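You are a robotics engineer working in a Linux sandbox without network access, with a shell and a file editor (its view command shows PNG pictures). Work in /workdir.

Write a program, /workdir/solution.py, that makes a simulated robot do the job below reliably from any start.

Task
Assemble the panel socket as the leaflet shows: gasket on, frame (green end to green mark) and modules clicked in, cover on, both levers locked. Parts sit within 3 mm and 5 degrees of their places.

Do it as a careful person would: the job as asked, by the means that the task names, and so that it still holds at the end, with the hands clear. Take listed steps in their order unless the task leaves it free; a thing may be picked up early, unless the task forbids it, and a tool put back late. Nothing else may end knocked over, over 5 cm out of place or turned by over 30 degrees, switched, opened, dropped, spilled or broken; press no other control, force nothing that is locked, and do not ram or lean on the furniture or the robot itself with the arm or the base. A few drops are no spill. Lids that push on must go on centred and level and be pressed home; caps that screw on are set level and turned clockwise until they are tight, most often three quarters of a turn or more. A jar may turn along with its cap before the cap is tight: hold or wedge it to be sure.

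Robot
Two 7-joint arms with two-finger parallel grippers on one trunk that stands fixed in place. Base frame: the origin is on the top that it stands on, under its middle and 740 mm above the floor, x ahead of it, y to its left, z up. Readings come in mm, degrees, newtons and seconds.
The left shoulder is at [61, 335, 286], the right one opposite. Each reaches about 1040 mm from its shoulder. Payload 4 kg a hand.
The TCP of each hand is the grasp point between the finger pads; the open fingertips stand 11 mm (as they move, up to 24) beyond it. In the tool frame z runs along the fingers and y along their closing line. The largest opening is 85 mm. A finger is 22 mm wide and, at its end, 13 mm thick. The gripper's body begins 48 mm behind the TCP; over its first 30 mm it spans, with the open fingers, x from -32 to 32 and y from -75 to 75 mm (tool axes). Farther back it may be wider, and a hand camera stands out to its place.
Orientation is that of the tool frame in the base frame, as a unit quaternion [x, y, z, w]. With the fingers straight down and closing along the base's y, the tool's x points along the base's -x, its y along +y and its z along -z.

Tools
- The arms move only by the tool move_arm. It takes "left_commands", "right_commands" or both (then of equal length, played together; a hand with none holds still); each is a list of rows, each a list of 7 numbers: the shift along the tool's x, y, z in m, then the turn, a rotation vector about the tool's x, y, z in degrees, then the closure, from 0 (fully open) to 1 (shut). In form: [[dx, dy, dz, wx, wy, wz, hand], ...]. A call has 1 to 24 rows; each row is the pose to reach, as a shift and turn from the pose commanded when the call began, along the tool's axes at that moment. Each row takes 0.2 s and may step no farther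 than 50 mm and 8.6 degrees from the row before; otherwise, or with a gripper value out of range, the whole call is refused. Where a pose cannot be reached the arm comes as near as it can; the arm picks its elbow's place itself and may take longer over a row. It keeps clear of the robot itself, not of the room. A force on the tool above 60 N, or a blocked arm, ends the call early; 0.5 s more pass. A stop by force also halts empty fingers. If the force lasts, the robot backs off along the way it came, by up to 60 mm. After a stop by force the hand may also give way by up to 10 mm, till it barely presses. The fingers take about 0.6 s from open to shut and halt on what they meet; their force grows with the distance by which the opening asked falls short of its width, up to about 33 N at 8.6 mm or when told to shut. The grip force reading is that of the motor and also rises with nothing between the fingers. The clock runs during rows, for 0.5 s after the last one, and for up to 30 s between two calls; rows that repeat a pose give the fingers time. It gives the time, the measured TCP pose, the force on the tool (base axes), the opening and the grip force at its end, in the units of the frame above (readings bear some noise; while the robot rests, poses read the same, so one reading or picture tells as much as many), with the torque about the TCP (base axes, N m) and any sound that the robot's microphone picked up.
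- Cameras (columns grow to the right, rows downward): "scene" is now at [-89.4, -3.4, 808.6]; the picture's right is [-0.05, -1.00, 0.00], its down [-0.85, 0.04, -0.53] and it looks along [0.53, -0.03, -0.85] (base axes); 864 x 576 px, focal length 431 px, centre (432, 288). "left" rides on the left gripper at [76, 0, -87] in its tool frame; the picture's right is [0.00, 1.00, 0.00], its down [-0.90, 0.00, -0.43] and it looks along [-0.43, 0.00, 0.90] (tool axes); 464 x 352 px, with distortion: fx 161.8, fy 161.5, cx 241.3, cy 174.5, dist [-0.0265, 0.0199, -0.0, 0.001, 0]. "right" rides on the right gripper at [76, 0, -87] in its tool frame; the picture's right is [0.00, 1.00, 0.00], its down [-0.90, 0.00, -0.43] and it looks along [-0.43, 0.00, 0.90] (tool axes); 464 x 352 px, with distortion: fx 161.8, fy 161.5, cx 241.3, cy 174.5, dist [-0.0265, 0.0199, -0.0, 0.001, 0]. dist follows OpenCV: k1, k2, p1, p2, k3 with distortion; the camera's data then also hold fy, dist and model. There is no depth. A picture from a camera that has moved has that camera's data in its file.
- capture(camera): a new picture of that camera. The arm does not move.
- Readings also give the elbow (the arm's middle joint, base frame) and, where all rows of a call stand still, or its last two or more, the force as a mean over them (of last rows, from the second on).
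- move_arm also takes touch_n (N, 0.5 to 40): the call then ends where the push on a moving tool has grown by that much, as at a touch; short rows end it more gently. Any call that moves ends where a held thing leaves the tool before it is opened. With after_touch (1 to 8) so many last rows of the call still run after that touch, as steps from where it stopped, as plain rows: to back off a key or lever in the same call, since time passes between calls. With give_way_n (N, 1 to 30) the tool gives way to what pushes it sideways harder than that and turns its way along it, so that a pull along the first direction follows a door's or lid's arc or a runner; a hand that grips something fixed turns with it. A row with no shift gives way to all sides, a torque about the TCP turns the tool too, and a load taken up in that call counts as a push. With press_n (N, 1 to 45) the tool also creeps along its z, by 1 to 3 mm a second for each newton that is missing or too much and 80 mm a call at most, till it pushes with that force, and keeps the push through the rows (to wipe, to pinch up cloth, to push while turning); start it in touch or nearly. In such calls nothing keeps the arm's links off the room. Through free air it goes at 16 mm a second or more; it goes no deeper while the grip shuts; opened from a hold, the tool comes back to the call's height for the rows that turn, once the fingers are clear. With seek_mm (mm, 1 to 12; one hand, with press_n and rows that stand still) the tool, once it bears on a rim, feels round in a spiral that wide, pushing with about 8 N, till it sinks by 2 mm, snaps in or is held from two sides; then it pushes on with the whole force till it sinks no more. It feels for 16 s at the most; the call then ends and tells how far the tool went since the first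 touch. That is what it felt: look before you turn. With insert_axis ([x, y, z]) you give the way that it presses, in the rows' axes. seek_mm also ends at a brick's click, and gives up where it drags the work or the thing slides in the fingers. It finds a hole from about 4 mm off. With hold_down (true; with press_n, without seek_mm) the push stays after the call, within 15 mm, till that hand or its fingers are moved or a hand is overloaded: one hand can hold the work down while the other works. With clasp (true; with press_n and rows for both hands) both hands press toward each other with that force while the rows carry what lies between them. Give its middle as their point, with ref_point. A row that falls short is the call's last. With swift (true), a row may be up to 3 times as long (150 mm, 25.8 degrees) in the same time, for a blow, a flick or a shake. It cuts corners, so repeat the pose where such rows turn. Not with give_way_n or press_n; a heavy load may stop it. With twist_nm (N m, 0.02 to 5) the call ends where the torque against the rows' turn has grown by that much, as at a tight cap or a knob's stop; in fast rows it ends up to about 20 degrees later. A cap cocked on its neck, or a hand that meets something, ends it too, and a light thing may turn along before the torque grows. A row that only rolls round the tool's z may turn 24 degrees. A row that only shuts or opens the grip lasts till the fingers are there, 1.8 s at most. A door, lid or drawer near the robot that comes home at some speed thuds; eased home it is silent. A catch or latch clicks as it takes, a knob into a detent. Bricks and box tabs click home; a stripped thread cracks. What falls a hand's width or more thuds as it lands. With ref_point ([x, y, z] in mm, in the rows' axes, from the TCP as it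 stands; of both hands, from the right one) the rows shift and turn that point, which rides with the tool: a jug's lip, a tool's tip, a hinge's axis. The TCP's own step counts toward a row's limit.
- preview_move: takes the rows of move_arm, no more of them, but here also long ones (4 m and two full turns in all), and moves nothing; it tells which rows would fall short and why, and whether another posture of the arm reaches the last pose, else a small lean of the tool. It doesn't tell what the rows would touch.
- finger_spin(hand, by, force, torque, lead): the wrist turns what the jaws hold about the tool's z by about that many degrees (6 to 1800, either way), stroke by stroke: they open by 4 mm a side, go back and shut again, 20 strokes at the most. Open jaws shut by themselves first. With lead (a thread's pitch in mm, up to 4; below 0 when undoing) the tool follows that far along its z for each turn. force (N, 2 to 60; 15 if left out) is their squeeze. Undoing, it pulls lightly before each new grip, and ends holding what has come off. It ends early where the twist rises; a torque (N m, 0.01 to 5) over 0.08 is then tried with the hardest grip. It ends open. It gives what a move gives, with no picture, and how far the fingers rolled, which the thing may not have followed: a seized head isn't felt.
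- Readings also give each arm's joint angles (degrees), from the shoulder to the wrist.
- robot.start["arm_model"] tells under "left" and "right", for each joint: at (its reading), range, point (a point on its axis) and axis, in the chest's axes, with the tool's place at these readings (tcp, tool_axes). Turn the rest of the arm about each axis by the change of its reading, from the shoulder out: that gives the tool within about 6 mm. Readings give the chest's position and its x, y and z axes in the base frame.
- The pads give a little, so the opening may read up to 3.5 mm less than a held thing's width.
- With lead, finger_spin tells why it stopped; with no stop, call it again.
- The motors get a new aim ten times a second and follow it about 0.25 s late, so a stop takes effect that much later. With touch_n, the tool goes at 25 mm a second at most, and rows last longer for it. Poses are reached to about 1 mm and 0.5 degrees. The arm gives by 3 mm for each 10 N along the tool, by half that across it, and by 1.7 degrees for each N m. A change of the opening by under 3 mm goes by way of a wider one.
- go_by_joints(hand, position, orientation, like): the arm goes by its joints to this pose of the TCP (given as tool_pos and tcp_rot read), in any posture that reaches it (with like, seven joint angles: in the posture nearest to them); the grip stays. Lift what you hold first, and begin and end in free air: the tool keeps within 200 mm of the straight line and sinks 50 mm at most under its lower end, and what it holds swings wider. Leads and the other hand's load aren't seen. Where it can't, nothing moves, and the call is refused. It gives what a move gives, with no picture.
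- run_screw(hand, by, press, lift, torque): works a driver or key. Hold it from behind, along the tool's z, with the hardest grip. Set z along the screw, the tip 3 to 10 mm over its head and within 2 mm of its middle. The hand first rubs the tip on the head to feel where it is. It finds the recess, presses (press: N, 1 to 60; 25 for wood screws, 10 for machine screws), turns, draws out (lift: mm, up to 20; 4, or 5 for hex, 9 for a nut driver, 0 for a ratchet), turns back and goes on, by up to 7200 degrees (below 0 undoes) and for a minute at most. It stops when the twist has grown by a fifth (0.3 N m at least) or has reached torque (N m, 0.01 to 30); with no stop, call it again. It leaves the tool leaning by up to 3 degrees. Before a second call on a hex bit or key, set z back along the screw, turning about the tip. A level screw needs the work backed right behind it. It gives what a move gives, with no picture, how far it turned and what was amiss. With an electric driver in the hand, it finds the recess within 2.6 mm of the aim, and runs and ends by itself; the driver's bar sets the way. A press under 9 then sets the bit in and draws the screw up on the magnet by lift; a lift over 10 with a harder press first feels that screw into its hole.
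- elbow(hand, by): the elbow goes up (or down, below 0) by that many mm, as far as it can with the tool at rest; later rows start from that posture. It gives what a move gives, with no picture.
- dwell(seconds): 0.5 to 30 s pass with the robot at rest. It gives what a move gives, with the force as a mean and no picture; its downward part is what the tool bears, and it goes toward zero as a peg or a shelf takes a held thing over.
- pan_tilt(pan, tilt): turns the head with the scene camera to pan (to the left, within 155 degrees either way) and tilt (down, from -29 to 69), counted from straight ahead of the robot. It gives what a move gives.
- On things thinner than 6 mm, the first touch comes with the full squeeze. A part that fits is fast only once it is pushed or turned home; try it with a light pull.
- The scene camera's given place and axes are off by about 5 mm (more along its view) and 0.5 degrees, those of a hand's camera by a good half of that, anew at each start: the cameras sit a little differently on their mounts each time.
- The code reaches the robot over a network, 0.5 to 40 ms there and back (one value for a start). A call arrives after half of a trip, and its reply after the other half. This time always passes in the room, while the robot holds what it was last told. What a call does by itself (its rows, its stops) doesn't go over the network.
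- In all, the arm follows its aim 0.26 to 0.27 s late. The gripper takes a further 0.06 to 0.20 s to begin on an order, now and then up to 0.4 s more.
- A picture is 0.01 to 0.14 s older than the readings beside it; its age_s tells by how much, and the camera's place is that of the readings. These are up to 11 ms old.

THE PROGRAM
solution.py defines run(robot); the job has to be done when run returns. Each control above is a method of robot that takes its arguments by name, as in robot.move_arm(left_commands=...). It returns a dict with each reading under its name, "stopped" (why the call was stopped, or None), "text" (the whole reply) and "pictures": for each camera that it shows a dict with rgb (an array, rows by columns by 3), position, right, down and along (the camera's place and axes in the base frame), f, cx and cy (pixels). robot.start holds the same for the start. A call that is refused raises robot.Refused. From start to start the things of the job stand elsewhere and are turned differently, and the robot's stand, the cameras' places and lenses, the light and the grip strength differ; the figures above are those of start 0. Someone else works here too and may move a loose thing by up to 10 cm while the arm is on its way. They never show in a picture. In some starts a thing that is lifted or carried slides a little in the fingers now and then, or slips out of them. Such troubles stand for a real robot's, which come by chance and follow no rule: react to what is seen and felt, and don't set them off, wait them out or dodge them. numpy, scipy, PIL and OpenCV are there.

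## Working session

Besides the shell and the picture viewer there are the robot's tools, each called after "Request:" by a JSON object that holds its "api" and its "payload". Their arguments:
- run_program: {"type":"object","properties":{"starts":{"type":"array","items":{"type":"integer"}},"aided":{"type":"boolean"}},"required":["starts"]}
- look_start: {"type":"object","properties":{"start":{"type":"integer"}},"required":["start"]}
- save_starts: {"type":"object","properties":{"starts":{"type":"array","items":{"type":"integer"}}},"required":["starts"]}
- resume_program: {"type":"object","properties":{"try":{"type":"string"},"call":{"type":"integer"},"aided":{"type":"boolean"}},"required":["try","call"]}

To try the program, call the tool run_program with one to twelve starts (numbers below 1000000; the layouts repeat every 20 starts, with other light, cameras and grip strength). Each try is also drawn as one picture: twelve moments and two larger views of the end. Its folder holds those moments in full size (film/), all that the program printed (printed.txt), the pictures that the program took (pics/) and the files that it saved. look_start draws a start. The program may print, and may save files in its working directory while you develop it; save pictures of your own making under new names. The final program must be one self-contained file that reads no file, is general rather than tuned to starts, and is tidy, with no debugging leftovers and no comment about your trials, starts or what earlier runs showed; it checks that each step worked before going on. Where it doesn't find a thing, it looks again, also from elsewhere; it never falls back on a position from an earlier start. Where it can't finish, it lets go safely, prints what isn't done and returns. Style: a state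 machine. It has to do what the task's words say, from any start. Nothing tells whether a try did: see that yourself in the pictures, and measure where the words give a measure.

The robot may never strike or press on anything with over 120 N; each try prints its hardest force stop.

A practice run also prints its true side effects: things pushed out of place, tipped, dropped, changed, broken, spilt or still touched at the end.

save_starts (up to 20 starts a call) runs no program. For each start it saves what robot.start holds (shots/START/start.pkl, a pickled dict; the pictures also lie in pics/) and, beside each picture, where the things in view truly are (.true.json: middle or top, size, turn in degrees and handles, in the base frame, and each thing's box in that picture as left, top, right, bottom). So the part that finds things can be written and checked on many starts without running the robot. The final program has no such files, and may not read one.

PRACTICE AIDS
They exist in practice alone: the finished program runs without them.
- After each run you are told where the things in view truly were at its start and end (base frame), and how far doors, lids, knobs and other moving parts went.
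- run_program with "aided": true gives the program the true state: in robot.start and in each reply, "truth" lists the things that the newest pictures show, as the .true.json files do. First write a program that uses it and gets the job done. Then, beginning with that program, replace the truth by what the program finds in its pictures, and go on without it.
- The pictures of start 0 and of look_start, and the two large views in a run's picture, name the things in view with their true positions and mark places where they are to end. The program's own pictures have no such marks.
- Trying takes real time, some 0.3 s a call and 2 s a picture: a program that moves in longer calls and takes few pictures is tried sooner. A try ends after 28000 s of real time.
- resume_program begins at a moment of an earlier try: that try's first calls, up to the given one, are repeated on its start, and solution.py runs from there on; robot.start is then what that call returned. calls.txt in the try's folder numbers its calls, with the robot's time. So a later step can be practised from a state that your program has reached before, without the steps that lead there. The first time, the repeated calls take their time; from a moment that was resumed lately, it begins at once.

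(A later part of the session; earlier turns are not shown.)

```bash
cd /workdir; cat src/e_arm.py src/f_cell.py
```

```text
# ======================================================================== arms

FULL_OPENING = 85.0
DOWN = turn(180 * Y)
UPPER_ARM, FOREARM, WRIST_TO_TCP = 421.0, 314.0, 310.0
NEAREST_WRIST, FARTHEST_WRIST = 262.0, 700.0
FOREARM_SPACE = np.array([box(380, 380, (-50, 100))])
UPPER_ARM_RADIUS = 62.0
MOST_SAG = 40.0


class Trouble(Exception):
    """A step didn't work."""


def heading_of(tool):
    """The yaw of a hand that points more or less down; at zero its camera is on the robot's side."""
    r = (tool @ DOWN)[:3, :3]
    return float(np.degrees(np.arctan2(r[1, 0] - r[0, 1], r[0, 0] + r[1, 1])))


def in_steps(start, waypoints, step=40.0):
    """The poses along straight lines through the waypoints, as close together as the rows of a move."""
    poses = []
    for end in waypoints:
        count = int(max(distance(start, end) / step, angle_between(start, end) / 8.0)) + 1
        poses += [blend(start, end, k / count) for k in range(1, count + 1)]
        start = end
    return poses


class Arm:
    """One arm: its readings, the pose it was last told to take, and its camera's mount."""

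    def __init__(self, robot, side):
        self.robot, self.side = robot, side
        self.sign = 1 if side == "left" else -1
        self.mount = NOMINAL_MOUNT
        self.shoulder = np.array([60.0, self.sign * 330.0, robot.start["chest position"][2]])
        self.home = flat(*self.shoulder[:2], 380, self.sign * 65) @ flat(400, 0, 0, self.sign * 90) @ DOWN
        self.ridge = np.zeros((0, 3))  # points that the upper arm has to pass over
        self.heard_snap = False
        self.bumps = 0
        self.read(robot.start)
        self.aim = self.pose
        self.opening = min(self.width, FULL_OPENING)

    def read(self, reply):
        self.pose = pose_of(reply[self.side + "_tool_pos"], Rotation.from_quat(reply[self.side + "_tcp_rot"]))
        self.width, self.elbow = reply[self.side + "_width"], reply[self.side + "_elbow"]
        self.force = np.array(reply.get(self.side + "_mean force", reply[self.side + "_force"]))
        self.heard_snap |= "snap" in str(reply.get("heard"))
        return reply

    def rest(self):
        return self.read(self.robot.dwell(seconds=0.5))

    def picture(self):
        self.rest()
        return View(self.robot.capture(camera=self.side)["pictures"][self.side], self)

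    def commands(self, poses):
        """The rows for these poses. Their rotation vectors go on past half a turn instead of flipping."""
        closure = float(np.clip(1 - self.opening / FULL_OPENING, 0, 1))
        rows, last = [], np.zeros(3)
        for pose in poses:
            step = inverse(self.aim) @ pose
            rotvec = rotvec_between(np.eye(4), step)
            last = min((rotvec + whole * unit(rotvec) for whole in (0, -360, 360)),
                       key=lambda way: np.linalg.norm(way - last))
            rows.append([*map(float, step[:3, 3] / 1000), *map(float, last), closure])
        return {self.side + "_commands": rows}

    def move(self, *waypoints, opening=None, step=40.0, hold=0, **options):
        """Goes through the waypoints in straight lines. Tells whether it got through without a stop."""
        self.opening = self.opening if opening is None else opening
        poses = in_steps(self.aim, waypoints or [self.aim], step)
        poses += poses[-1:] * hold
        for first in range(0, len(poses), 24):
            batch = poses[first:first + 24]
            leeway = 15 + 0.03 * distance(self.aim, batch[-1])
            reply = self.read(self.robot.move_arm(**self.commands(batch), **options))
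            self.aim = pose_of(batch[-1][:3, 3], Rotation.from_matrix(batch[-1][:3, :3]))
            if reply["stopped"] or distance(self.aim, self.pose) > leeway:
                self.bumps += "passed its limit" in str(reply["stopped"])
                self.aim = self.pose
                return False
        return True

    def travel(self, poses, opening):
        """A move through free air. The elbow sinks as the hand turns and tilts, so it is raised on the way."""
        leg = 23 if all(pose[2, 2] < -0.85 for pose in poses) else 6
        for first in range(0, len(poses), leg):
            if not self.move(*poses[first:first + leg], opening=opening, hold=1):
                raise Trouble(f"the {self.side} arm was stopped on its way")
            sag = self.shoulder[2] + self.to_elbow(self.pose)[2] - self.elbow[2]
            if sag > MOST_SAG:
                self.read(self.robot.elbow(hand=self.side, by=float(sag - 10)))
        if distance(self.aim, self.pose) > 2.5 or angle_between(self.aim, self.pose) > 1.2:
            self.aim = self.pose
            self.move(poses[-1], hold=1)

    def can_follow(self, path, then=()):
        """Asks the robot whether the arm can go along the path from where it is, and on through a few more poses."""
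        poses = path[::-(len(path) // (24 - len(then)) + 1)][::-1] + list(then)
        reply = self.robot.preview_move(**self.commands(poses))
        return self.side + " hand would fall short" not in reply

    def settle(self, target, tolerance=0.6, tries=6):
        """Works the tool onto the target by its readings, against the friction in the joints."""
        for attempt in range(tries):
            error = target[:3, 3] - self.pose[:3, 3]
            if np.linalg.norm(error * [1, 1, 0.5]) < tolerance and angle_between(self.pose, target) < 0.5:
                return
            gain = 0.9 if attempt == 0 else 0.6
            nudge = turn_about(self.aim[:3, 3], 0.6 * rotvec_between(self.pose, target))
            self.move(shift(gain * error) @ nudge @ self.aim, hold=1, touch_n=10)

    def seek(self, force):
        """Presses straight down, feeling round for a way in."""
        self.move(press_n=force, seek_mm=4, insert_axis=(-self.aim[2, :3]).tolist())
        self.aim = self.pose

    def unfold(self):
        """Brings the arm into its plain posture, elbow up, at a high place out of the way."""
        self.read(self.robot.go_by_joints(
            hand=self.side, position=self.home[:3, 3].tolist(),
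            orientation=Rotation.from_matrix(self.home[:3, :3]).as_quat().tolist(),
            like=[-65.0, 10.0, 0.0, 80.0, 0.0, 90.0, 90.0]))
        self.aim = self.home

    def to_wrist(self, pose):
        return apply(pose, -WRIST_TO_TCP * Z) - self.shoulder

    def to_elbow(self, pose):
        """From the shoulder to the elbow, in the plain posture."""
        line = self.to_wrist(pose)
        length, ahead = np.linalg.norm(line), unit(line)
        along = min((UPPER_ARM ** 2 - FOREARM ** 2 + length ** 2) / (2 * length), UPPER_ARM)
        return along * ahead + np.sqrt(UPPER_ARM ** 2 - along ** 2) * unit(Z - ahead[2] * ahead)

    def azimuth(self, pose):
        dx, dy, _ = self.to_wrist(pose)
        return float(np.degrees(np.arctan2(dy, dx)))

    def winding(self, pose):
        """The hand's heading against the arm's own, counted from the middle of the last joint's range."""
        return (heading_of(pose) - self.azimuth(pose)) % 360 - 180

    def strain(self, pose):
        """How awkward the pose is for this arm in its plain posture: 0 at ease, above 1 out of reach."""
        line, upper_arm, ridge = self.to_wrist(pose), self.to_elbow(pose), self.ridge - self.shoulder
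        bend = np.degrees(np.arccos(np.clip(unit(line - upper_arm) @ pose[:3, 2], -1, 1)))
        nearest = np.clip(ridge @ upper_arm / UPPER_ARM ** 2, 0.25, 1)[:, None] * upper_arm
        berth = np.linalg.norm(ridge - nearest, axis=1).min(initial=np.inf) - UPPER_ARM_RADIUS
        return float(max(0, 1 + (np.linalg.norm(line) - FARTHEST_WRIST) / 80, 1 - berth / 15,
                         1 + (NEAREST_WRIST - np.linalg.norm(line[:2])) / 60, (bend - 90) / 20,
                         (abs(self.winding(pose)) - 100) / 55, (abs(self.azimuth(pose)) - 90) / 30))

    def within_reach(self, pose):
        """The pose, shifted toward or away from the shoulder as far as its reach calls for."""
        line = self.to_wrist(pose)
        radius = np.linalg.norm(line[:2])
        limit = np.sqrt(max(FARTHEST_WRIST ** 2 - line[2] ** 2, NEAREST_WRIST ** 2))
        return shift(*line[:2] * (np.clip(radius, NEAREST_WRIST, limit) / radius - 1), 0) @ pose

    def sweep(self, start, end):
        """Poses from start to end, turning the hand the way that the last joint allows."""
        headings = np.array([heading_of(start), heading_of(end)])
        wanted = self.winding(end) - self.winding(start) + self.azimuth(end) - self.azimuth(start)
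        headings[1] += 360 * round((wanted - headings[1] + headings[0]) / 360)
        first, last = (turn_about(pose[:3, 3], -heading * Z) @ pose for pose, heading in zip((start, end), headings))
        turning = abs(headings[1] - headings[0]) + angle_between(first, last)
        poses = []
        for share in np.linspace(0, 1, int(max(distance(start, end) / 38, turning / 7.9)) + 2):
            pose = blend(first, last, share)
            poses.append(self.within_reach(turn_about(pose[:3, 3], np.interp(share, [0, 1], headings) * Z) @ pose))
        return poses


# ======================================================================== the work cell

ROUTE_HEIGHTS = (70, 95, 120, 155, 200, 250, 320)
LIFT = 50.0
TRUNK_BERTH = 220.0


def off_trunk(pose):
    """The pose, moved ahead if it lies close to the robot's trunk, which overhangs the table."""
    return shift(max(0, TRUNK_BERTH - max(abs(pose[:2, 3]))) * X) @ pose


class Cell:
    """What is known of the table, and the arms' ways over it. One arm works while the other waits at its home."""

    def __init__(self, robot):
        self.arms = [Arm(robot, side) for side in ("left", "right")]
        self.things = []
        self.leaflet = None
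        self.held = None  # a Thing whose pose is in the tool frame
        self.tried = []  # poses of the tool at which a grasp has been tried
        self.spots = []  # places where parts have been set down
        self.floor = TALLEST_THING  # below this height there may be things that aren't known yet

    def bodies(self, *without):
        return [ROBOT] + [thing.body for thing in self.things if thing not in without]

    def movers(self, tool, width):
        """The hand at this pose, and what it holds."""
        held = [Body(self.held.kind.shape.solids, tool @ self.held.pose)] if self.held else []
        return [Body(gripper_solids(width), tool), *held]

    def raised(self, tool, width, height):
        """The pose, lifted as far as it takes to have the hand and its load over that height."""
        return shift(0, 0, max(0, height - min(mover.lowest() for mover in self.movers(tool, width)))) @ tool

    def forearm_room(self, tool):
        """The gap between the leaflet and the space round the wrist in which the forearm may lie."""
        if not self.leaflet:
            return np.inf
        wrist = flat(*apply(tool, -WRIST_TO_TCP * Z), yaw_of(self.leaflet.pose))
        return Body(FOREARM_SPACE, wrist).gap(self.leaflet.body)

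    def room(self, tool, width, bodies):
        """The narrowest gap round the forearm, the hand and its load at this pose."""
        return min(self.forearm_room(tool), *(min([mover.lowest() - self.floor] + [mover.gap(body) for body in bodies])
                                              for mover in self.movers(tool, width)))

    def route(self, target, opening):
        """The lowest clear way of the working arm to the target: up, across and down. None where there is none."""
        ends = [self.arm.aim, target]
        return self.route_by(ends[:1], ends[1:], opening) or self.route_by(
            [ends[0], off_trunk(ends[0])], [off_trunk(ends[1]), ends[1]], opening)

    def route_by(self, way_out, way_in, opening):
        """A route that begins and ends with these poses."""
        arm, bodies = self.arm, self.bodies()
        widths = [arm.width] if self.held else [arm.width, opening]
        for berth, height in [(10, height) for height in ROUTE_HEIGHTS] + [(1, height) for height in ROUTE_HEIGHTS[3:]]:
            across = arm.sweep(*(self.raised(pose, min(widths), height) for pose in (way_out[-1], way_in[0])))
            up, down = in_steps(arm.aim, [*way_out[1:], across[0]]), in_steps(across[-1], way_in)
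            legs = ((across, berth), (down, 0), (up, min(0, self.room(arm.aim, max(widths), bodies) - 1)))
            passing = [mover for pose in across[1:-1] if self.leaflet for mover in self.movers(pose, max(widths))]
            if (all(self.room(pose, max(widths), bodies) > least for poses, least in legs for pose in poses)
                    and all(mover.gap(self.leaflet.body) > 35 for mover in passing)):
                return up + in_steps(across[0], [*across, across[-1]]) + down
        return None

    def when_lifted(self, part, arm, tool, width):
        """The cell as it will be when an arm has taken the part with the tool at this pose, and lifted it."""
        later = copy(self)
        later.things = [thing for thing in self.things if thing is not part]
        later.held = Thing(part.kind, inverse(tool) @ part.pose)
        later.arm = copy(arm)
        later.arm.aim, later.arm.width = shift(0, 0, LIFT) @ tool, width
        return later

    def use(self, arm):
        if arm is not self.arm:
            self.park()
            self.arm = arm

    def park(self):
        """Takes the working arm home, where it gets back its plain posture."""
        arm = self.arm
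        if distance(arm.aim, arm.home) < 20:
            return
        if not self.go(arm.home, FULL_OPENING):
            arm.move(arm.within_reach(at_height(arm.aim, max(arm.aim[2, 3], arm.home[2, 3]))), step=20)
            if arm.pose[2, 3] < TALLEST_THING + 60:
                raise Trouble(f"the {arm.side} arm has no way to its home")
        arm.unfold()

    def go(self, target, opening, then=()):
        """Takes the working arm to the target, if it can get there and on through the poses that follow."""
        path = self.route(target, opening)
        if not path or not self.arm.can_follow(path, then):
            return False
        self.arm.travel(path, opening)
        return True

    def effort(self, arm, pose):
        """What it costs to bring an arm to a pose."""
        turning = abs(arm.winding(pose) - arm.winding(arm.aim)) / 250
        repeats = sum(distance(pose, tried) < 12 and abs(pose[:3, 1] @ tried[:3, 1]) > 0.98 for tried in self.tried)
        return arm.strain(pose) ** 2 + turning + 0.7 * (arm is not self.arm) + 1.5 * repeats

    def reach(self, options, opening):
        """Goes to the cheapest of the options (cost, arm, pose) that can be reached, and gives its pose or None."""
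        options = sorted(((cost + self.effort(arm, pose), arm, pose) for cost, arm, pose in options
                          if arm.strain(pose) < 1), key=lambda option: option[0])
        tried = []
        for _, arm, pose in options:
            if tried.count(arm) < 5 and self.room(pose, opening, self.bodies()) > 8:
                tried.append(arm)
                self.use(arm)
                if self.go(pose, opening):
                    return pose
        return None

    def look(self, target, height, sideways=(0,), headings=range(0, 360, 30), arms=None, fault=lambda eye: 0):
        """A list with a picture of a point, or an empty one. fault gives a cost for each place of the camera."""
        options = []
        for arm in arms or self.arms:
            level_axis = np.cross(Z, unit((target - arm.shoulder) * [1, 1, 0]))
            for lean, heading, side in itertools.product(range(-36, 37, 12), headings, sideways):
                pose = (shift(target) @ turn(lean * level_axis) @ turn(heading * Z)
                        @ shift(76 - 0.17 * height, side, height - 86) @ DOWN)
                if arm.strain(pose) < 1:
                    options.append((abs(lean) / 20 + fault((pose @ arm.mount)[:3, 3]), arm, pose))
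        if self.reach(options, FULL_OPENING) is None:
            return []
        view = self.arm.picture()
        if self.leaflet:
            view.ignore(apply(self.leaflet.pose, LEAFLET_SHEET))
        return [view]

    def look_round(self, thing, height=170, count=2):
        """Pictures of a thing, from places apart where the least of it is hidden."""
        points = apply(thing.pose, thing.kind.shape.corners)
        others = [body for body in self.bodies(thing) if body.gap(thing.body) < 120]
        aside = height * count / (count + 6)
        views = []

        def fault(eye):
            hidden = sum(body.hides(points, eye, -1.5).mean() for body in others)
            alike = sum(max(0, 1 - np.linalg.norm(eye - view.camera[:3, 3]) / (height / 2)) for view in views)
            return 3 * hidden + 4 * alike

        for _ in range(count):
            views += self.look(thing.middle, height, (-aside, aside), fault=fault)
        return views

    def look_from_all_sides(self, place, height, first_bearing):
        """Pictures of a place from five points of a ring."""
        aside, views = 0.5 * height, []
        for bearing in first_bearing + np.arange(0, 360, 72):
            wanted = place + apply(turn(bearing * Z), (aside, 0, height))
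            views += self.look(place, height, (-aside, 0, aside), fault=lambda eye: np.linalg.norm(eye - wanted) / 25)
        return views

    def look_at_face(self, thing, face):
        """A picture of a thing, obliquely from the side to which one of its faces is turned."""
        to_face = abs(face @ thing.pose[:3, :3]) @ thing.kind.shape.span / 2
        points = thing.middle + (to_face + 3) * face + [-4 * Z, 4 * Z]
        others = self.bodies(thing)

        def fault(eye):
            hidden = sum(body.hides(points, eye, 1).mean() for body in others)
            return 4 * hidden + 12 * max(0, 0.62 - unit(eye - thing.middle) @ face)

        return self.look(thing.middle, 170, (-130, 130), fault=fault)
```

```bash
cd /workdir; cat src/g_planning.py
```

```text
# ======================================================================== planning grasps

LEANS = range(-60, 61, 15)
PAD = np.array([(x, 0, -z) for x in np.arange(-10, 11, 2) for z in np.arange(0.5, 30)], float)
PAD_CELL_AREA = 2.0
RELEASE_MARGIN = 8.0
HOVER = 26.0
MOST_PLANS = 16
GASKET_DEPTHS = (3, 4.5, 7)


@dataclass(eq=False)
class Step:
    """A part's place. The heights are those of its underside over that place."""
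    kind: Kind
    seat: np.ndarray
    clear: float  # where it is clear of all that is fitted before it
    entry: float  # where it meets the rim that guides it
    release: float  # where it is let go
    depths: tuple  # how far the fingers may reach down its sides
    top: float = 0.0  # where it is pressed home, if it is

    def seats(self):
        return [self.seat] if self.kind is FRAME_KIND else [self.seat, self.seat @ turn(180 * Z)]

    def guides(self, pose):
        """Tells whether a part at this pose has entered its guide."""
        x, y, z = apply(inverse(self.seat), pose[:3, 3])
        return np.hypot(x, y) < 3 and z < self.entry - 3 and min(angle_between(seat, pose) for seat in self.seats()) < 8


def steps_for(socket, module_kinds):
    """The leaflet's steps, up to the levers."""
    modules = [Step(kind, socket @ shift(x, 0, 67), 42, 19, 12.5, (11, 15), top=34)
               for kind, x in zip(module_kinds, SLOT_X)]
    return [Step(GASKET_KIND, socket @ shift(0, 0, SHOULDER_Z), 30, 13, 3, GASKET_DEPTHS),
            Step(FRAME_KIND, socket @ shift(0, 0, 64), 28, 11, 0, (8, 12), top=FRAME_HEIGHT),
            *modules,
            Step(COVER_KIND, socket @ shift(0, 0, 67), 46, 8, 0, (25, 29), top=COVER_HEIGHT)]


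@dataclass
class Grasp:
    tool: np.ndarray  # in the part's frame
    width: float
    least_width: float  # what the width may come to if the part turns
    depth: float
    cost: float


@dataclass
class Pick:
    """How a grasp takes a part from where it lies."""
    opening: float
    slide: np.ndarray  # the shift that frees the part before it is lifted
    cost: float


@dataclass
class Plan:
    arm: Arm
    grasp: Grasp
    pick: Pick
    goal: np.ndarray  # the part's pose when it is let go
    cost: float

    def way_in(self, part):
        """The tool's poses over the part and at it."""
        tool = part.pose @ self.grasp.tool
        return [tool @ shift(0, 0, -self.grasp.depth - HOVER), tool]


def clear_of_pins(shape, tool, width):
    return not shape.pins or Body(np.array(shape.pins), np.eye(4)).gap(Body(gripper_solids(width), tool)) > 1


def grasps_on(part, depths, rough):
    """All grasps from above on two opposite sides of a part, with enough of the pads on it.

    Rough ones take a long part near its end, or a module askew or by two corners. The part may turn in
    them, so they only serve to move it.
    """
    shape = part.kind.shape
    level = np.argmax(abs(part.pose[2, :3]))
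    down, height = -np.sign(part.pose[2, level]) * np.eye(3)[level], shape.span[level]
    depths = {min(depth, part.body.lowest() + height - 1.5) for depth in depths}
    for normal in np.delete(np.eye(3), level, axis=0):
        across, length = normal @ shape.span, abs(np.cross(normal, down)) @ shape.span
        diagonal = np.degrees(np.arctan2(length, across))
        twists = (0, -min(diagonal, 27), min(diagonal, 27)) if rough and part.kind.is_module else (0,)
        ends = (-0.42, 0.42, -0.31, 0.31) if rough and length > 60 else ()
        offsets = length * np.array([*part.kind.grip_span * np.linspace(-1, 1, 5), *ends])
        for twist, side in itertools.product(twists, (1, -1)) if across < 60 else ():
            closing = apply(turn(twist * down), side * normal)
            top = shift(shape.middle - down * height / 2)
            top[:3, :3] = np.column_stack([np.cross(closing, down), closing, down])
            width = abs(closing) @ shape.span
            face, worth = (8, 2) if abs(twist) == diagonal else (length, 1)
            for depth, lean in itertools.product(depths, LEANS):
                tips = shift(0, 0, depth - 11 * abs(np.sin(np.radians(lean)))) @ turn(lean * Y)
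                pad = apply(tips, PAD)
                pad = pad[(pad[:, 2] > 0) & (pad[:, 2] < height)]
                for offset in offsets if len(pad) else ():
                    sideways = offset - pad[:, 0].mean()
                    area = worth * PAD_CELL_AREA * np.sum(abs(pad[:, 0] + sideways) < face / 2)
                    cost = abs(lean) / 30 + 2.5 * abs(offset) / length + max(0, 2 - area / 80) + 2 * bool(twist)
                    tool = top @ shift(sideways * X) @ tips @ shift(0, 0, -fingertip_reach(width))
                    if area > (40 if part.kind is GASKET_KIND else 70) and clear_of_pins(shape, tool, width):
                        yield Grasp(tool, width, min(across, length) if twist else across, depth, cost)


def tightness(gap):
    """The cost of passing this close to something."""
    return max(0, 4 - gap) / 3 + max(0, 1 - gap) * 2


def pick_with(grasp, part, bodies):
    """The opening and the way out for a grasp, or None where the neighbours leave no room for it."""
    tool = part.pose @ grasp.tool
    closed = Body(gripper_solids(grasp.width), tool)
    gaps = [closed.gap(body) for body in bodies]
    if min(gaps) < 0 or Body(gripper_solids(grasp.least_width), tool).lowest() < 0.5:
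        return None
    bodies = [ROBOT] + [body for body, gap in zip(bodies, gaps) if min(gap, part.body.gap(body)) < 45]

    def room_round(width, pose):
        hand = Body(gripper_solids(width), pose)
        return min(hand.gap(body) for body in bodies)

    def way_in(margin):
        backs = np.linspace(0, grasp.depth + HOVER, 4)
        return min(room_round(grasp.width + 2 * margin, tool @ shift(0, 0, -back)) for back in backs)

    def way_out(slide):
        for share in (0.5, 1) if slide.any() else ():
            moved = Body(part.body.solids, shift(share * slide + 2 * Z) @ part.pose)
            if any(moved.gap(body) < min(0, part.body.gap(body)) for body in bodies):
                return -np.inf
        lifts = [shift(slide + height * Z) for height in (6, 14, 24, 36, 50)]
        return min(min(room_round(grasp.width, lift @ tool),
                       *(Body(part.body.solids, lift @ part.pose).gap(body) + 1 - min(0, part.body.gap(body))
                         for body in bodies)) for lift in lifts)

    cost, margin = min((tightness(way_in(margin)) + (8 - margin) / 6, margin) for margin in (8, 5.5, 3.5))
    slides = [np.zeros(3)] + [apply(turn(yaw * Z), reach * X) for reach in (8, 16, 26) for yaw in range(0, 360, 45)]
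    best = (np.inf, None)
    for slide in slides if cost < 4.5 else ():
        if np.linalg.norm(slide) / 16 < best[0]:
            best = min(best, (np.linalg.norm(slide) / 16 + tightness(way_out(slide)), slide), key=lambda way: way[0])
    return Pick(grasp.width + 2 * margin, best[1], cost + best[0]) if best[0] < 6 else None


def holdable(goals, tool):
    """The goals (cost, pose) at which a tool with this pose in the part's frame has its fingers level and downward."""
    return [(cost, goal) for cost, goal in goals if goal[2] @ tool[:, 2] < -0.45 and abs(goal[2] @ tool[:, 1]) < 0.15]


def plans_for(part, cell, grasps, goals):
    """The best ways to bring a part to one of the goals (cost, pose)."""
    bodies, options, plans = cell.bodies(part), [], []
    for grasp in grasps:
        tool, fitting = part.pose @ grasp.tool, holdable(goals, grasp.tool)
        for arm in cell.arms if fitting and cell.forearm_room(tool) > 5 else ():
            if arm.strain(tool) < 1:
                cost = grasp.cost + cell.effort(arm, tool)
                options.append((cost + min(extra for extra, _ in fitting), cost, grasp, arm, fitting))
    for least, cost, grasp, arm, fitting in sorted(options, key=lambda option: option[0]):
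        if sum(plan.cost < least + 1 for plan in plans) >= MOST_PLANS:
            break
        pick = pick_with(grasp, part, bodies)
        ends = sorted(((extra + arm.strain(goal @ grasp.tool) ** 2, goal) for extra, goal in (fitting if pick else ())
                       if arm.strain(shift(0, 0, 40) @ goal @ grasp.tool) < 1), key=lambda end: end[0])
        widths = (grasp.width, grasp.width + RELEASE_MARGIN)
        clear = (Plan(arm, grasp, pick, goal, cost + extra + pick.cost) for extra, goal in ends[:16]
                 if cell.forearm_room(goal @ grasp.tool) > 15
                 and all(cell.room(goal @ grasp.tool, width, bodies) > 0.5 for width in widths))
        plans += itertools.islice(clear, 2)
    return sorted(plans, key=lambda plan: plan.cost)


def fitting_plans(part, step, cell):
    """The ways to bring an upright part straight to its place."""
    goals = [(0, shift(0, 0, step.release) @ seat) for seat in step.seats()]
    return plans_for(part, cell, grasps_on(part, step.depths, rough=False) if part.pose[2, 2] > 0.7 else [], goals)


def free_spots(part, cell, socket):
    """Spots of bare table on the leaflet's side of the socket, as (cost, place)."""
    bodies, reach = cell.bodies(part), part.kind.shape.size
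    spots = []
    for x, y in itertools.product(range(-300, 301, 25), range(0, 226, 25)):
        place = socket.pose @ shift(x, y, 0)
        room = min(Body(np.array([box(reach, reach, (0, 120))]), place).gap(body) for body in bodies)
        ease = min(arm.strain(place @ flat(0, 0, 50, yaw) @ DOWN) for arm in cell.arms for yaw in (0, 120, 240))
        post = Body(np.array([box(1, 1, (0, 120))]), place)
        shut_in = sum(max(0, 110 - post.gap(tall)) for tall in (cell.leaflet.body, ROBOT)) / 50
        used = sum(np.linalg.norm(place[:2, 3] - spot[:2]) < 60 for spot in cell.spots)
        spots.append((max(0, 60 - room) / 15 + np.hypot(x, y) / 400 + 2 * ease ** 2 + shut_in + used / 2, place[:3, 3]))
    best = []
    for cost, place in sorted(spots, key=lambda spot: spot[0]):
        if all(np.linalg.norm(place - other) > 70 for _, other in best):
            best.append((cost, place))
    return best[:4]


def turns_left(kind, up):
    """How many quarter turns a part needs that has this axis of its own upward."""
    x, y, z = np.round(up)
    if kind is GASKET_KIND:
        return 2 * abs(x) + abs(y)
    return 1 - z + (0 if kind.is_module else abs(y))


def turning_cost(part, cell, bodies):
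    """How hard it is to take a part with the leaning grasp that gives it its next quarter turn."""
    shape, up = part.kind.shape, part.pose[2, :3]
    costs = [4.0]
    for side, flip in itertools.product([X, Y, Z, -X, -Y, -Z], (1, -1)):
        closing, ahead = flip * np.cross(up, side), -unit(up + side)
        if 1 < abs(closing) @ shape.span < 60 and turns_left(part.kind, side) < turns_left(part.kind, up):
            tool = shift(shape.middle - 20 * ahead + up * (abs(up) @ shape.span) / 2)
            tool[:3, :3] = np.column_stack([np.cross(closing, ahead), closing, ahead])
            strain = min(arm.strain(part.pose @ tool) for arm in cell.arms)
            costs += [2 * strain ** 2] if strain < 0.95 and cell.room(part.pose @ tool, 60, bodies) > 5 else []
    return min(costs)


def standings(part, cell, socket):
    """Poses (cost, pose) at which a part can be set down: the more upright, or the easier to turn on, the better."""
    bodies, goals = cell.bodies(part), []
    rests = [resting(part.kind.shape, rotvec) for rotvec in (0 * X, 180 * X, 90 * X, -90 * X, 90 * Y, -90 * Y)]
    for (cost, place), rest, yaw in itertools.product(free_spots(part, cell, socket), rests, range(0, 360, 45)):
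        stood, turns = Thing(part.kind, flat(*place, yaw) @ rest), turns_left(part.kind, rest[2, :3])
        goals.append((cost + (10 * turns + turning_cost(stood, cell, bodies) if turns else 0), stood.pose))
    return goals


def moving_plans(part, cell, socket):
    """The ways to bring a part to a free spot."""
    depths = GASKET_DEPTHS if part.kind is GASKET_KIND else (10, 15, 22, 30)
    return plans_for(part, cell, grasps_on(part, depths, rough=True), standings(part, cell, socket))
```

```bash
cd /workdir; sed -n 1,270p src/h_assembly.py
```

```text
# ======================================================================== the state machine

FAINT, SURE, PLAIN = 0.12, 0.36, 0.5  # ratings: worth a look, enough from near by, enough from afar
SPOTTED = 0.045
TABLE_RADIUS = 480.0
MOST_TROUBLES, MOST_BUMPS, MOST_MOVES, MOST_SEARCHES = 30, 3, 10, 6
OVER_SPOT = 25.0
IN_HAND = np.array([2, 0.7, 0.5, 0.7, 2, 0.7])


class State(Enum):
    UNFOLD = auto()     # both arms out of the head camera's way
    LOCATE = auto()     # find the socket
    LEAFLET = auto()    # find the leaflet, the one tall thing on the table
    CALIBRATE = auto()  # fit the hand cameras' mounts on the socket, and read its marks
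    SURVEY = auto()     # find all else that is on the table
    CHOOSE = auto()     # take up the next step
    SEARCH = auto()     # look anew for a missing part
    LOOK = auto()       # measure the part from near by
    ORIENT = auto()     # tell its top from its other faces
    APPROACH = auto()   # plan a grasp and go to it
    GRASP = auto()
    INSERT = auto()
    PRESS = auto()
    CHECK = auto()
    SET_DOWN = auto()   # put the part on a free spot, to take it again
    LOCK = auto()
    RECOVER = auto()
    FINISH = auto()


class Assembly:
    """Each state is the method of its name, which gives the next state or raises Trouble."""

    def __init__(self, robot):
        self.robot = robot
        self.cell = Cell(robot)
        self.socket = None
        self.steps = None  # those that are left
        self.open_levers = {"lever at the green end": 0, "lever at the plain end": 180}
        self.part = self.plan = None
        self.missing = None  # the kind of part that is searched for
        self.last_seen = {}  # by kind, where a missing part was
        self.searches = Counter()  # by kind, how often it was searched for in vain
        self.views = []  # the latest pictures of the part
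        self.after_grasp = self.after_trouble = State.UNFOLD
        self.troubles = self.moves = self.presses = 0

    @property
    def arm(self):
        return self.cell.arm

    @property
    def step(self):
        return self.steps[0]

    def run(self):
        state = State.UNFOLD
        while state:
            try:
                state = getattr(self, state.name.lower())()
            except (Trouble, self.robot.Refused, ValueError) as trouble:
                print(f"{state.name.lower()}: {trouble}")
                self.troubles += 1
                if state is not State.RECOVER:
                    self.after_trouble = state if state.value < State.CHOOSE.value else State.CHOOSE
                state = State.RECOVER if self.troubles < MOST_TROUBLES + 4 else None
        undone = ["all parts"] if self.steps is None else [step.kind.name for step in self.steps]
        undone += self.open_levers
        print("Not done: " + ", ".join(undone) if undone else "The socket is assembled.")

    # -------------------------------------------------------------------- getting to know the table

    def unfold(self):
        for arm in self.cell.arms:
            arm.travel([at_height(arm.aim, max(arm.home[2, 3], arm.aim[2, 3]))], FULL_OPENING)
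        for arm in sorted(self.cell.arms, key=lambda arm: -arm.sign * arm.pose[1, 3]):
            arm.unfold()
        return State.LOCATE

    def locate(self):
        cell = self.cell
        for pan in (0, 45, -45):
            self.robot.pan_tilt(pan=pan, tilt=55)
            self.arm.rest()
            scene = View(self.robot.capture(camera="scene")["pictures"]["scene"])
            for place in blobs(SOCKET_KIND, np.eye(4), [scene], [], 400 * X, 500, 3):
                views = cell.look(place, 410, (-70,)) + cell.look(place, 410, (70,))
                for socket in find(SOCKET_KIND, views, [], place, 130):
                    if fit_shape(SOCKET, socket.pose, views, LEVEL).support > 0.35:
                        self.socket, self.views = socket, [scene, *views]
                        return State.LEAFLET
        raise Trouble("the socket isn't found")

    def leaflet(self):
        leaflet = find_leaflet(self.views, self.socket)
        for x in (-170, 170):
            self.views += self.cell.look(apply(leaflet.pose, (x, -20 * self.troubles, 0)) * [1, 1, 0], 410)
        leaflet = find_leaflet(self.views, self.socket)
        if leaflet.rating < 0.25:
            raise Trouble("the leaflet isn't found")
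        self.cell.things, self.cell.leaflet, self.cell.floor = [self.socket, leaflet], leaflet, TALLEST_PART
        for arm in self.cell.arms:
            arm.ridge = apply(leaflet.pose, LEAFLET_RIDGE)
        return State.CALIBRATE

    def calibrate(self):
        socket, views = self.socket, []
        for arm in sorted(self.cell.arms, key=lambda arm: arm is not self.arm):
            headings = sorted(yaw_of(socket.pose) + np.arange(0, 360, 90),
                              key=lambda heading: abs(arm.winding(flat(*socket.middle, heading) @ DOWN)))
            for choice, side in ((1, -55), (0, -45), (0, 45), (2, 55)):
                views += self.cell.look(socket.pose[:3, 3] + 50 * Z, 150, (side,), [headings[choice]], [arm])
            fits = []
            for yaw in (0, 180):
                arm.mount = NOMINAL_MOUNT
                fit = fit_shape(SOCKET, socket.pose @ turn(yaw * Z), views, LEVEL, reaches=FROM_COARSE, calibrate=arm)
                fits.append((fit, arm.mount))
            fit, arm.mount = max(fits, key=lambda pair: pair[0].support)
            socket.pose = fit.pose
            if fit.support < 0.65:
                raise Trouble(f"the {arm.side} camera doesn't show the socket well")
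        kinds = [marked_kind(socket, x, views) for x in SLOT_X]
        if None in kinds:
            raise Trouble("the colour marks can't be read")
        self.steps = steps_for(socket.pose, kinds)
        return State.SURVEY

    def overview(self, attempt):
        """Pictures of the whole table round the socket, taken from other places at each attempt."""
        aside = apply(turn(137 * attempt * Z), 70 * X) if attempt else 0
        places = [apply(self.socket.pose, (x, y, 0)) + aside for x in (-280, 0, 280) for y in (-30, 170)]
        headings = yaw_of(self.socket.pose) + np.array([-90, 90])
        return [view for place in sorted(places, key=lambda place: -self.arm.sign * place[1])
                for view in self.cell.look(place, 290, headings=headings)]

    def from_near(self, thing, radius, pictures):
        """The thing as pictures from near by show it within that radius, or None."""
        self.views = self.cell.look_round(thing, count=pictures)
        found = find(thing.kind, self.views, self.cell.bodies(thing), thing.middle, radius, 4, [thing.pose])
        return found[0] if found and found[0].rating > SURE else None

    def survey(self):
        cell, views = self.cell, self.overview(self.troubles)
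        cell.things = [self.socket, cell.leaflet]
        wanted = [BOARD_KIND, STAND_KIND] + [step.kind for step in self.steps]
        for kind in (BOARD_KIND, STAND_KIND, FRAME_KIND, COVER_KIND, GASKET_KIND, *MODULE_KINDS):
            count = wanted.count(kind)
            found = find(kind, views, cell.bodies(), apply(self.socket.pose, 60 * Y), TABLE_RADIUS, 4 * count)
            for thing in [thing for thing in found if thing.rating > FAINT][:count + 2]:
                if kind.loose and (thing.rating < PLAIN or abs(thing.pose[2, 2]) < 0.7):
                    thing = self.from_near(thing, 60, 2)
                cell.things += [thing] if thing else []
                if sum(known.kind is kind for known in cell.things) == count:
                    break
        cell.floor = 0
        return State.CHOOSE

    # -------------------------------------------------------------------- finding a part

    def loose_parts(self):
        return [thing for thing in self.cell.things if thing.kind.loose and not thing.fitted]

    def choose(self):
        """A part that is missing may be in the way, so it is searched for before its turn as well."""
        if not self.steps:
            return State.LOCK if self.open_levers else State.FINISH
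        parts = [part for part in self.loose_parts() if part.kind is self.step.kind]
        for kind in Counter(step.kind for step in self.steps) - Counter(part.kind for part in self.loose_parts()):
            if self.searches[kind] < (MOST_SEARCHES if kind is self.step.kind and not parts else 2):
                self.missing = kind
                return State.SEARCH
        if not parts or self.moves > MOST_MOVES:
            return State.FINISH
        self.part = max(parts, key=lambda part: part.rating + self.step.guides(part.pose))
        return State.LOOK

    def search(self):
        """Looks round the place where the part was last, and every other time over the whole table."""
        cell, kind, attempt = self.cell, self.missing, self.searches[self.missing]
        self.searches[kind] += 1
        cell.floor = TALLEST_FALLEN_PART
        if attempt % 2:
            middle, radius = apply(self.socket.pose, 60 * Y), TABLE_RADIUS
            self.views = self.overview(attempt)
        else:
            middle, radius = self.last_seen.get(kind, self.socket.middle) * [1, 1, 0] + 40 * Z, 170 + 20 * attempt
            self.views = cell.look_from_all_sides(middle, 250 + 15 * attempt, 12 * attempt)
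        cell.floor, self.part = 0, None
        self.follow_neighbours()
        guesses = tumbled_guesses(kind, self.views, cell.bodies(), middle, radius, 10)
        for candidate in find(kind, self.views, cell.bodies(), middle, radius, 8, guesses)[:3]:
            self.part = self.from_near(candidate, 40, 3) if candidate.rating > FAINT / 2 else None
            if self.part:
                cell.things.append(self.part)
                del self.searches[kind]
                return State.ORIENT if kind is self.step.kind else State.CHOOSE
        raise Trouble(f"the {kind.name} isn't found")

    def look(self):
        """A part that has been moved is looked at once more, from over its new place."""
        part = self.part
        for _ in range(2):
            found = self.from_near(part, 120, 2)
            if not found:
                self.cell.things.remove(part)
                self.last_seen[part.kind] = part.middle
                raise Trouble(f"the {part.kind.name} is no longer where it was")
            moved = np.linalg.norm(found.middle - part.middle) > 20
            part.pose, part.rating = found.pose, found.rating
            if not moved:
                break
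        return State.ORIENT

    def orient(self):
        part = self.part
        self.follow_neighbours()
        if part.kind is GASKET_KIND:
            part.pose = max(turned_over(part, 180), key=lambda way: way[2, 2])
        elif part.kind is COVER_KIND:
            self.find_opening(part)
        else:
            self.find_top(part)
        if part.kind is FRAME_KIND:
            self.find_green_end(part)
        return State.APPROACH

    def follow_neighbours(self):
        """Notes where the other loose parts in the latest pictures are now."""
        for thing in self.loose_parts():
            others = self.cell.bodies(thing)
            views = [view for view in self.views if view.shows(thing.swatches, others).mean() > 0.7]
            if thing is not self.part and len(views) > 1:
                if fit_thing(thing.kind, thing.pose, views, others, FREE / 20).rating < FAINT:
                    found = find(thing.kind, self.views, others, thing.middle, 130, 4, [thing.pose])
                    if found and found[0].rating > SURE:
                        thing.pose = found[0].pose

    def find_green_end(self, frame):
        """Turns the frame's pose so that its green end is at +x."""
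        others = self.cell.bodies(frame)
        ways = [frame.pose, frame.pose @ turn(180 * Z)]
        for way in [None, *ways]:
            self.views += [] if way is None else self.cell.look_at_face(frame, way[:3, 0])
            greens = [green_at(pose, self.views, others) for pose in ways]
            if max(greens) > 0.04 + 2 * min(greens):
                frame.pose = ways[np.argmax(greens)]
                return
        raise Trouble("the frame's green end doesn't show")

    def find_top(self, part):
        """Turns the part's pose so that its top is the face with the holes."""
        others = self.cell.bodies(part)
        ways = sorted(turned_over(part, 90 if part.kind.is_module else 180), key=lambda way: -way[2, 2])
        spots = []
        for way in ways:
            if way[2, 2] > -0.7 and holes_on(Thing(part.kind, way), self.views, others) is None:
                self.views += self.cell.look_at_face(part, way[:3, 2])
            spots.append(holes_on(Thing(part.kind, way), self.views, others))
            if way[2, 2] > 0.7 and (spots[-1] or 0) > SPOTTED:
                break
        spots = [1.3 * SPOTTED if value is None else value for value in spots]
        likeliest = [way for way, value in zip(ways, spots) if value == max(spots)]
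        part.pose = best_of(fit_thing(part.kind, way, self.views, others, LEVEL) for way in likeliest).pose

    def find_opening(self, cover):
        """Turns the cover's pose so that its open side is below."""
        others, ways = self.cell.bodies(cover), turned_over(cover, 180)
```

```bash
cd /workdir; sed -n 271,530p src/h_assembly.py
```

```text
        for way in ways if abs(cover.pose[2, 2]) < 0.7 else ():
            self.views += self.cell.look_at_face(cover, way[:3, 2])
        cover.pose = best_of(fit_thing(cover.kind, way, self.views, others, LEVEL) for way in ways).pose

    # -------------------------------------------------------------------- taking it

    def approach(self):
        cell, part, step = self.cell, self.part, self.step
        due = part.kind is step.kind
        if due and step.guides(part.pose) and self.presses < 2:
            self.presses += 1
            self.arm.heard_snap = False
            return State.PRESS if step.top else State.CHECK
        if due and self.take_up(fitting_plans(part, step, cell), step.clear - step.release):
            self.after_grasp = State.INSERT
            return State.GRASP
        self.moves += 1
        if self.moves < MOST_MOVES and self.take_up(moving_plans(part, cell, self.socket), OVER_SPOT):
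            self.after_grasp = State.SET_DOWN
            return State.GRASP
        neighbours = [thing for thing in self.loose_parts() if thing is not part and thing.body.gap(part.body) < 60]
        if self.moves < MOST_MOVES and neighbours and due:
            self.part = min(neighbours, key=lambda thing: thing.body.gap(part.body))
            return State.LOOK
        raise Trouble(f"there is no way to take the {part.kind.name}")

    def take_up(self, plans, height):
        """Brings a hand over the part for the first plan that has a way on, to that height over its goal."""
        for self.plan in plans[:MOST_PLANS]:
            arm, grasp = self.plan.arm, self.plan.grasp
            over, tool = self.plan.way_in(self.part)
            goal = self.plan.goal @ grasp.tool
            way_on = self.cell.when_lifted(self.part, arm, tool, grasp.width).route(shift(0, 0, height) @ goal, 0)
            if way_on:
                self.cell.use(arm)
                if self.cell.go(over, self.plan.pick.opening, [tool, *way_on[::len(way_on) // 9 + 1], goal]):
                    return True
        return False

    def grasp(self):
        cell, arm, part, plan = self.cell, self.arm, self.part, self.plan
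        view, others = arm.picture(), cell.bodies(part)
        if view.shows(part.swatches, others).mean() > 0.3:
            fit = fit_shape(part.kind.shape, part.pose, [view], LEVEL, others)
            if fit.support < 0.3 or np.linalg.norm(Thing(part.kind, fit.pose).middle - part.middle) > 6:
                raise Trouble(f"the {part.kind.name} isn't under the hand")
            spread = FREE / 8 if angle_between(part.pose, levelled(part.kind.shape, part.pose)) > 1 else LEVEL
            part.pose = fit_shape(part.kind.shape, fit.pose, [view, *self.views], spread, others).pose
        tool = plan.way_in(part)[-1]
        cell.tried.append(tool)
        if not arm.move(tool, step=5, hold=1, touch_n=10) and distance(arm.pose, tool) > 2.5:
            raise Trouble("the fingers met something beside the part")
        arm.settle(tool, 0.9)
        miss = (inverse(arm.pose) @ tool)[:3, 3] * [1, 0, 1]
        arm.move(opening=0)
        if not self.holds():
            raise Trouble(f"the fingers didn't close on the {part.kind.name}")
        cell.things.remove(part)
        cell.held = Thing(part.kind, shift(miss) @ inverse(plan.grasp.tool))
        freed = shift(plan.pick.slide + 2 * Z) @ arm.aim
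        if not arm.move(shift(2 * Z) @ arm.aim, freed, shift(LIFT * Z) @ freed, step=10, touch_n=20):
            if self.holds():
                arm.move(tool, step=5, touch_n=10)
                self.let_go()
            raise Trouble(f"the {part.kind.name} didn't come free")
        self.inspect()
        return self.after_grasp

    def holds(self):
        return self.plan.grasp.least_width - 5 < self.arm.width < self.plan.grasp.width + 2.5

    def inspect(self):
        """Measures how the part sits in the fingers, where it may have slid."""
        view, held = self.arm.picture(), self.cell.held
        if not self.holds():
            raise Trouble(f"the {held.kind.name} has left the fingers")
        tips = fingertip_reach(self.arm.width) * Z

        def fit_from(sag, tilt):
            pose = shift(0, 0, -sag) @ view.tool @ turn_about(tips, tilt * Y) @ held.pose
            return fit_shape(held.kind.shape, pose, [view], IN_HAND, axes=view.tool[:3, :3])

        fit = fit_from(0, 0)
        if not held.kind.is_module:  # too little of a module shows between the fingers to tell how far it hangs out
            sags = np.arange(0, max(self.plan.grasp.depth - 4, 7), 3)
            slid = max((fit_from(sag, tilt) for sag in sags for tilt in (0, -8, 8)), key=lambda fit: fit.support)
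            fit = slid if slid.support > fit.support + 0.12 else fit
        if fit.support > 0.35:
            held.pose = inverse(view.tool) @ fit.pose

    # -------------------------------------------------------------------- putting it

    def tool_for(self, pose, height=0.0):
        """The tool's pose that brings the held part this high over a pose."""
        return shift(0, 0, height) @ pose @ inverse(self.cell.held.pose)

    def height_over(self, pose):
        return (self.arm.pose @ self.cell.held.pose)[2, 3] - pose[2, 3]

    def carry(self, pose, height):
        if not self.cell.go(self.tool_for(pose, height), 0):
            raise Trouble(f"there is no way on with the {self.cell.held.kind.name}")

    def let_go(self):
        """Opens the fingers a little and draws them back; the part stays where it is."""
        cell, arm = self.cell, self.arm
        self.part = Thing(cell.held.kind, arm.pose @ cell.held.pose)
        arm.move(opening=self.plan.grasp.width + RELEASE_MARGIN)
        cell.things.append(self.part)
        cell.held = None
        arm.move(arm.aim @ shift(0, 0, -self.plan.grasp.depth - 20), step=10)

    def lower(self, seat, height):
        """Lowers the held part to that height over its seat, or till it bears on something."""
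        for _ in range(4):
            rest = self.height_over(seat) - height
            if rest < 0.8 or self.arm.force[2] > 6:
                return
            if not self.arm.move(shift(0, 0, -max(rest, 1.5)) @ self.arm.aim, step=1.5, hold=2, touch_n=10):
                return

    def insert(self):
        arm, step = self.arm, self.step
        seat = shift(0, 0, -step.release) @ self.plan.goal
        self.carry(seat, step.clear)
        arm.heard_snap = False
        for _ in range(2):
            self.inspect()
            if arm.move(self.tool_for(seat, step.clear), self.tool_for(seat, step.entry + 3), step=5, touch_n=10):
                arm.settle(self.tool_for(seat, step.entry + 2.5))
                self.lower(seat, step.release)
            if self.holds() and self.height_over(seat) > step.release + 2.5:
                arm.seek(12)
            if self.holds() and self.height_over(seat) < step.release + 2.5:
                self.let_go()
                return State.PRESS if step.top else State.CHECK
            arm.move(shift(0, 0, step.clear - self.height_over(seat)) @ arm.aim, step=10)
        raise Trouble(f"the {step.kind.name} doesn't go in")

    def press(self):
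        """With shut fingers. A part that stands higher than it would in its guide is not pushed."""
        cell, step = self.cell, self.step
        clicked = self.arm.heard_snap
        level = step.seat[2, 3] + step.top + fingertip_reach(0)
        over = cell.reach([(0, arm, at_height(step.seat, level + step.entry + 9) @ turn(yaw * Z) @ DOWN)
                           for arm in cell.arms for yaw in range(0, 360, 90)], 0)
        if over is None:
            raise Trouble(f"the {step.kind.name} can't be reached to be pressed")
        arm = self.arm
        arm.heard_snap, home = clicked, False
        arm.settle(over, 1)
        if arm.move(shift(0, 0, level + step.entry - 6 - arm.pose[2, 3]) @ arm.aim, step=2.5, hold=2, touch_n=4):
            for depth in (6, 10, 13):
                arm.move(at_height(arm.aim, level - depth), step=2.5, hold=2, touch_n=25)
                home = arm.pose[2, 3] < level + 1.5 and arm.force[2] > 5
                if arm.force[2] > 25 or home and (arm.heard_snap or step.kind is COVER_KIND):
                    break
        arm.move(at_height(arm.aim, over[2, 3]))
        if not home:
            raise Trouble(f"the {step.kind.name} doesn't go home")
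        return self.done(step.seat) if step.kind.is_module and arm.heard_snap else State.CHECK

    def check(self):
        part, step = self.part, self.step
        part.pose = min(step.seats(), key=lambda seat: angle_between(seat, part.pose))
        others = [body for body in self.cell.bodies(part) if body.gap(part.body) > -1]
        fit = fit_shape(part.kind.shape, part.pose, self.cell.look_round(part, 150), FREE / 8, others)
        if fit.support < 0.35 or distance(fit.pose, part.pose) > 2.5 or angle_between(fit.pose, part.pose) > 4:
            raise Trouble(f"the {part.kind.name} doesn't sit in its place")
        return self.done(part.pose)

    def done(self, seat):
        self.part.pose, self.part.fitted = seat, True
        self.steps.pop(0)
        self.presses = self.moves = 0
        self.cell.spots.clear()
        return State.CHOOSE

    def set_down(self):
        arm, goal = self.arm, self.plan.goal
        self.carry(goal, OVER_SPOT)
        self.inspect()
        arm.move(self.tool_for(goal, OVER_SPOT), self.tool_for(goal, 5), step=5, touch_n=10)
        arm.move(shift(0, 0, -12) @ arm.aim, step=1, touch_n=4)
        self.let_go()
        self.cell.spots.append(self.part.middle)
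        return State.LOOK if self.part.kind is self.step.kind else State.CHOOSE

    # -------------------------------------------------------------------- the levers

    def lock(self):
        """Takes a lever's bar by its ends and swings it up to its stop."""
        cell = self.cell
        name, yaw = next(iter(self.open_levers.items()))
        end = self.socket.pose @ turn(yaw * Z)
        bars = [apply(turn_about(LEVER_PIVOT, -angle * Y), OPEN_BAR) for angle in np.linspace(0, LEVER_SWING + 3, 10)]
        grips = apply(end @ shift(5, 0, fingertip_reach(LEVER_WIDTH) - 7), bars)
        over = cell.reach([(0, arm, flat(*grips[0] + 85 * Z, yaw_of(end) + half) @ DOWN)
                           for arm in cell.arms for half in (0, 180)], 80)
        if over is None:
            raise Trouble(f"the {name} can't be reached")
        arm = self.arm
        arc = [shift(grip - over[:3, 3]) @ over for grip in grips]
        if not arm.move(arc[0], step=5, hold=1, touch_n=10):
            raise Trouble(f"the fingers met something beside the {name}")
        arm.move(opening=0)
        if abs(arm.width - LEVER_WIDTH) < 4:
            arm.move(*arc[1:], step=2.5, hold=2, touch_n=35)
        arm.move(opening=76)
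        arm.move(at_height(arm.aim, over[2, 3]))
        views = cell.look(apply(end, (55, 0, 80)), 160, fault=lambda eye: abs(apply(inverse(end), eye)[0] - 55) / 8)
        if not views or lever_reach(end, views[0]) > LOCKED_BAR[0] + BAR_RADIUS + 2:
            raise Trouble(f"the {name} isn't locked")
        del self.open_levers[name]
        return State.CHOOSE

    # -------------------------------------------------------------------- trouble, and the end

    def recover(self):
        """Frees the hand. A part that is still held is set down; one that has fallen is searched for."""
        cell, arm = self.cell, self.arm
        arm.rest()
        arm.aim = arm.pose
        if cell.held and not self.holds():
            self.last_seen[cell.held.kind], cell.held = arm.pose[:3, 3], None
        if cell.held:
            if self.after_grasp is State.INSERT and self.find_spot():
                self.after_grasp = State.SET_DOWN
                return State.SET_DOWN
            arm.move(shift(0, 0, -self.height_over(np.eye(4)) - 40) @ arm.aim, step=3, touch_n=5)
            self.let_go()
        elif arm.opening == 0:
            arm.move(opening=min(arm.width + RELEASE_MARGIN, FULL_OPENING))
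        arm.move(at_height(arm.aim, max(arm.aim[2, 3], TALLEST_FALLEN_PART + 30)), step=15)
        cell.park()
        hopeless = self.troubles >= MOST_TROUBLES or sum(arm.bumps for arm in cell.arms) >= MOST_BUMPS
        return State.FINISH if hopeless else self.after_trouble

    def find_spot(self):
        """Changes the plan so that the held part goes to a free spot. Tells whether there is one."""
        cell, arm = self.cell, self.arm
        part = Thing(cell.held.kind, arm.pose @ cell.held.pose)
        goals = holdable(standings(part, cell, self.socket), inverse(cell.held.pose))
        for _, goal in sorted(goals, key=lambda goal: goal[0] + cell.effort(arm, self.tool_for(goal[1]))):
            if arm.strain(self.tool_for(goal)) < 1 and cell.room(self.tool_for(goal, 5), arm.width, cell.bodies()) > 3:
                self.plan.goal = goal
                return True
        return False

    def finish(self):
        self.cell.park()


def run(robot):
    Assembly(robot).run()
```

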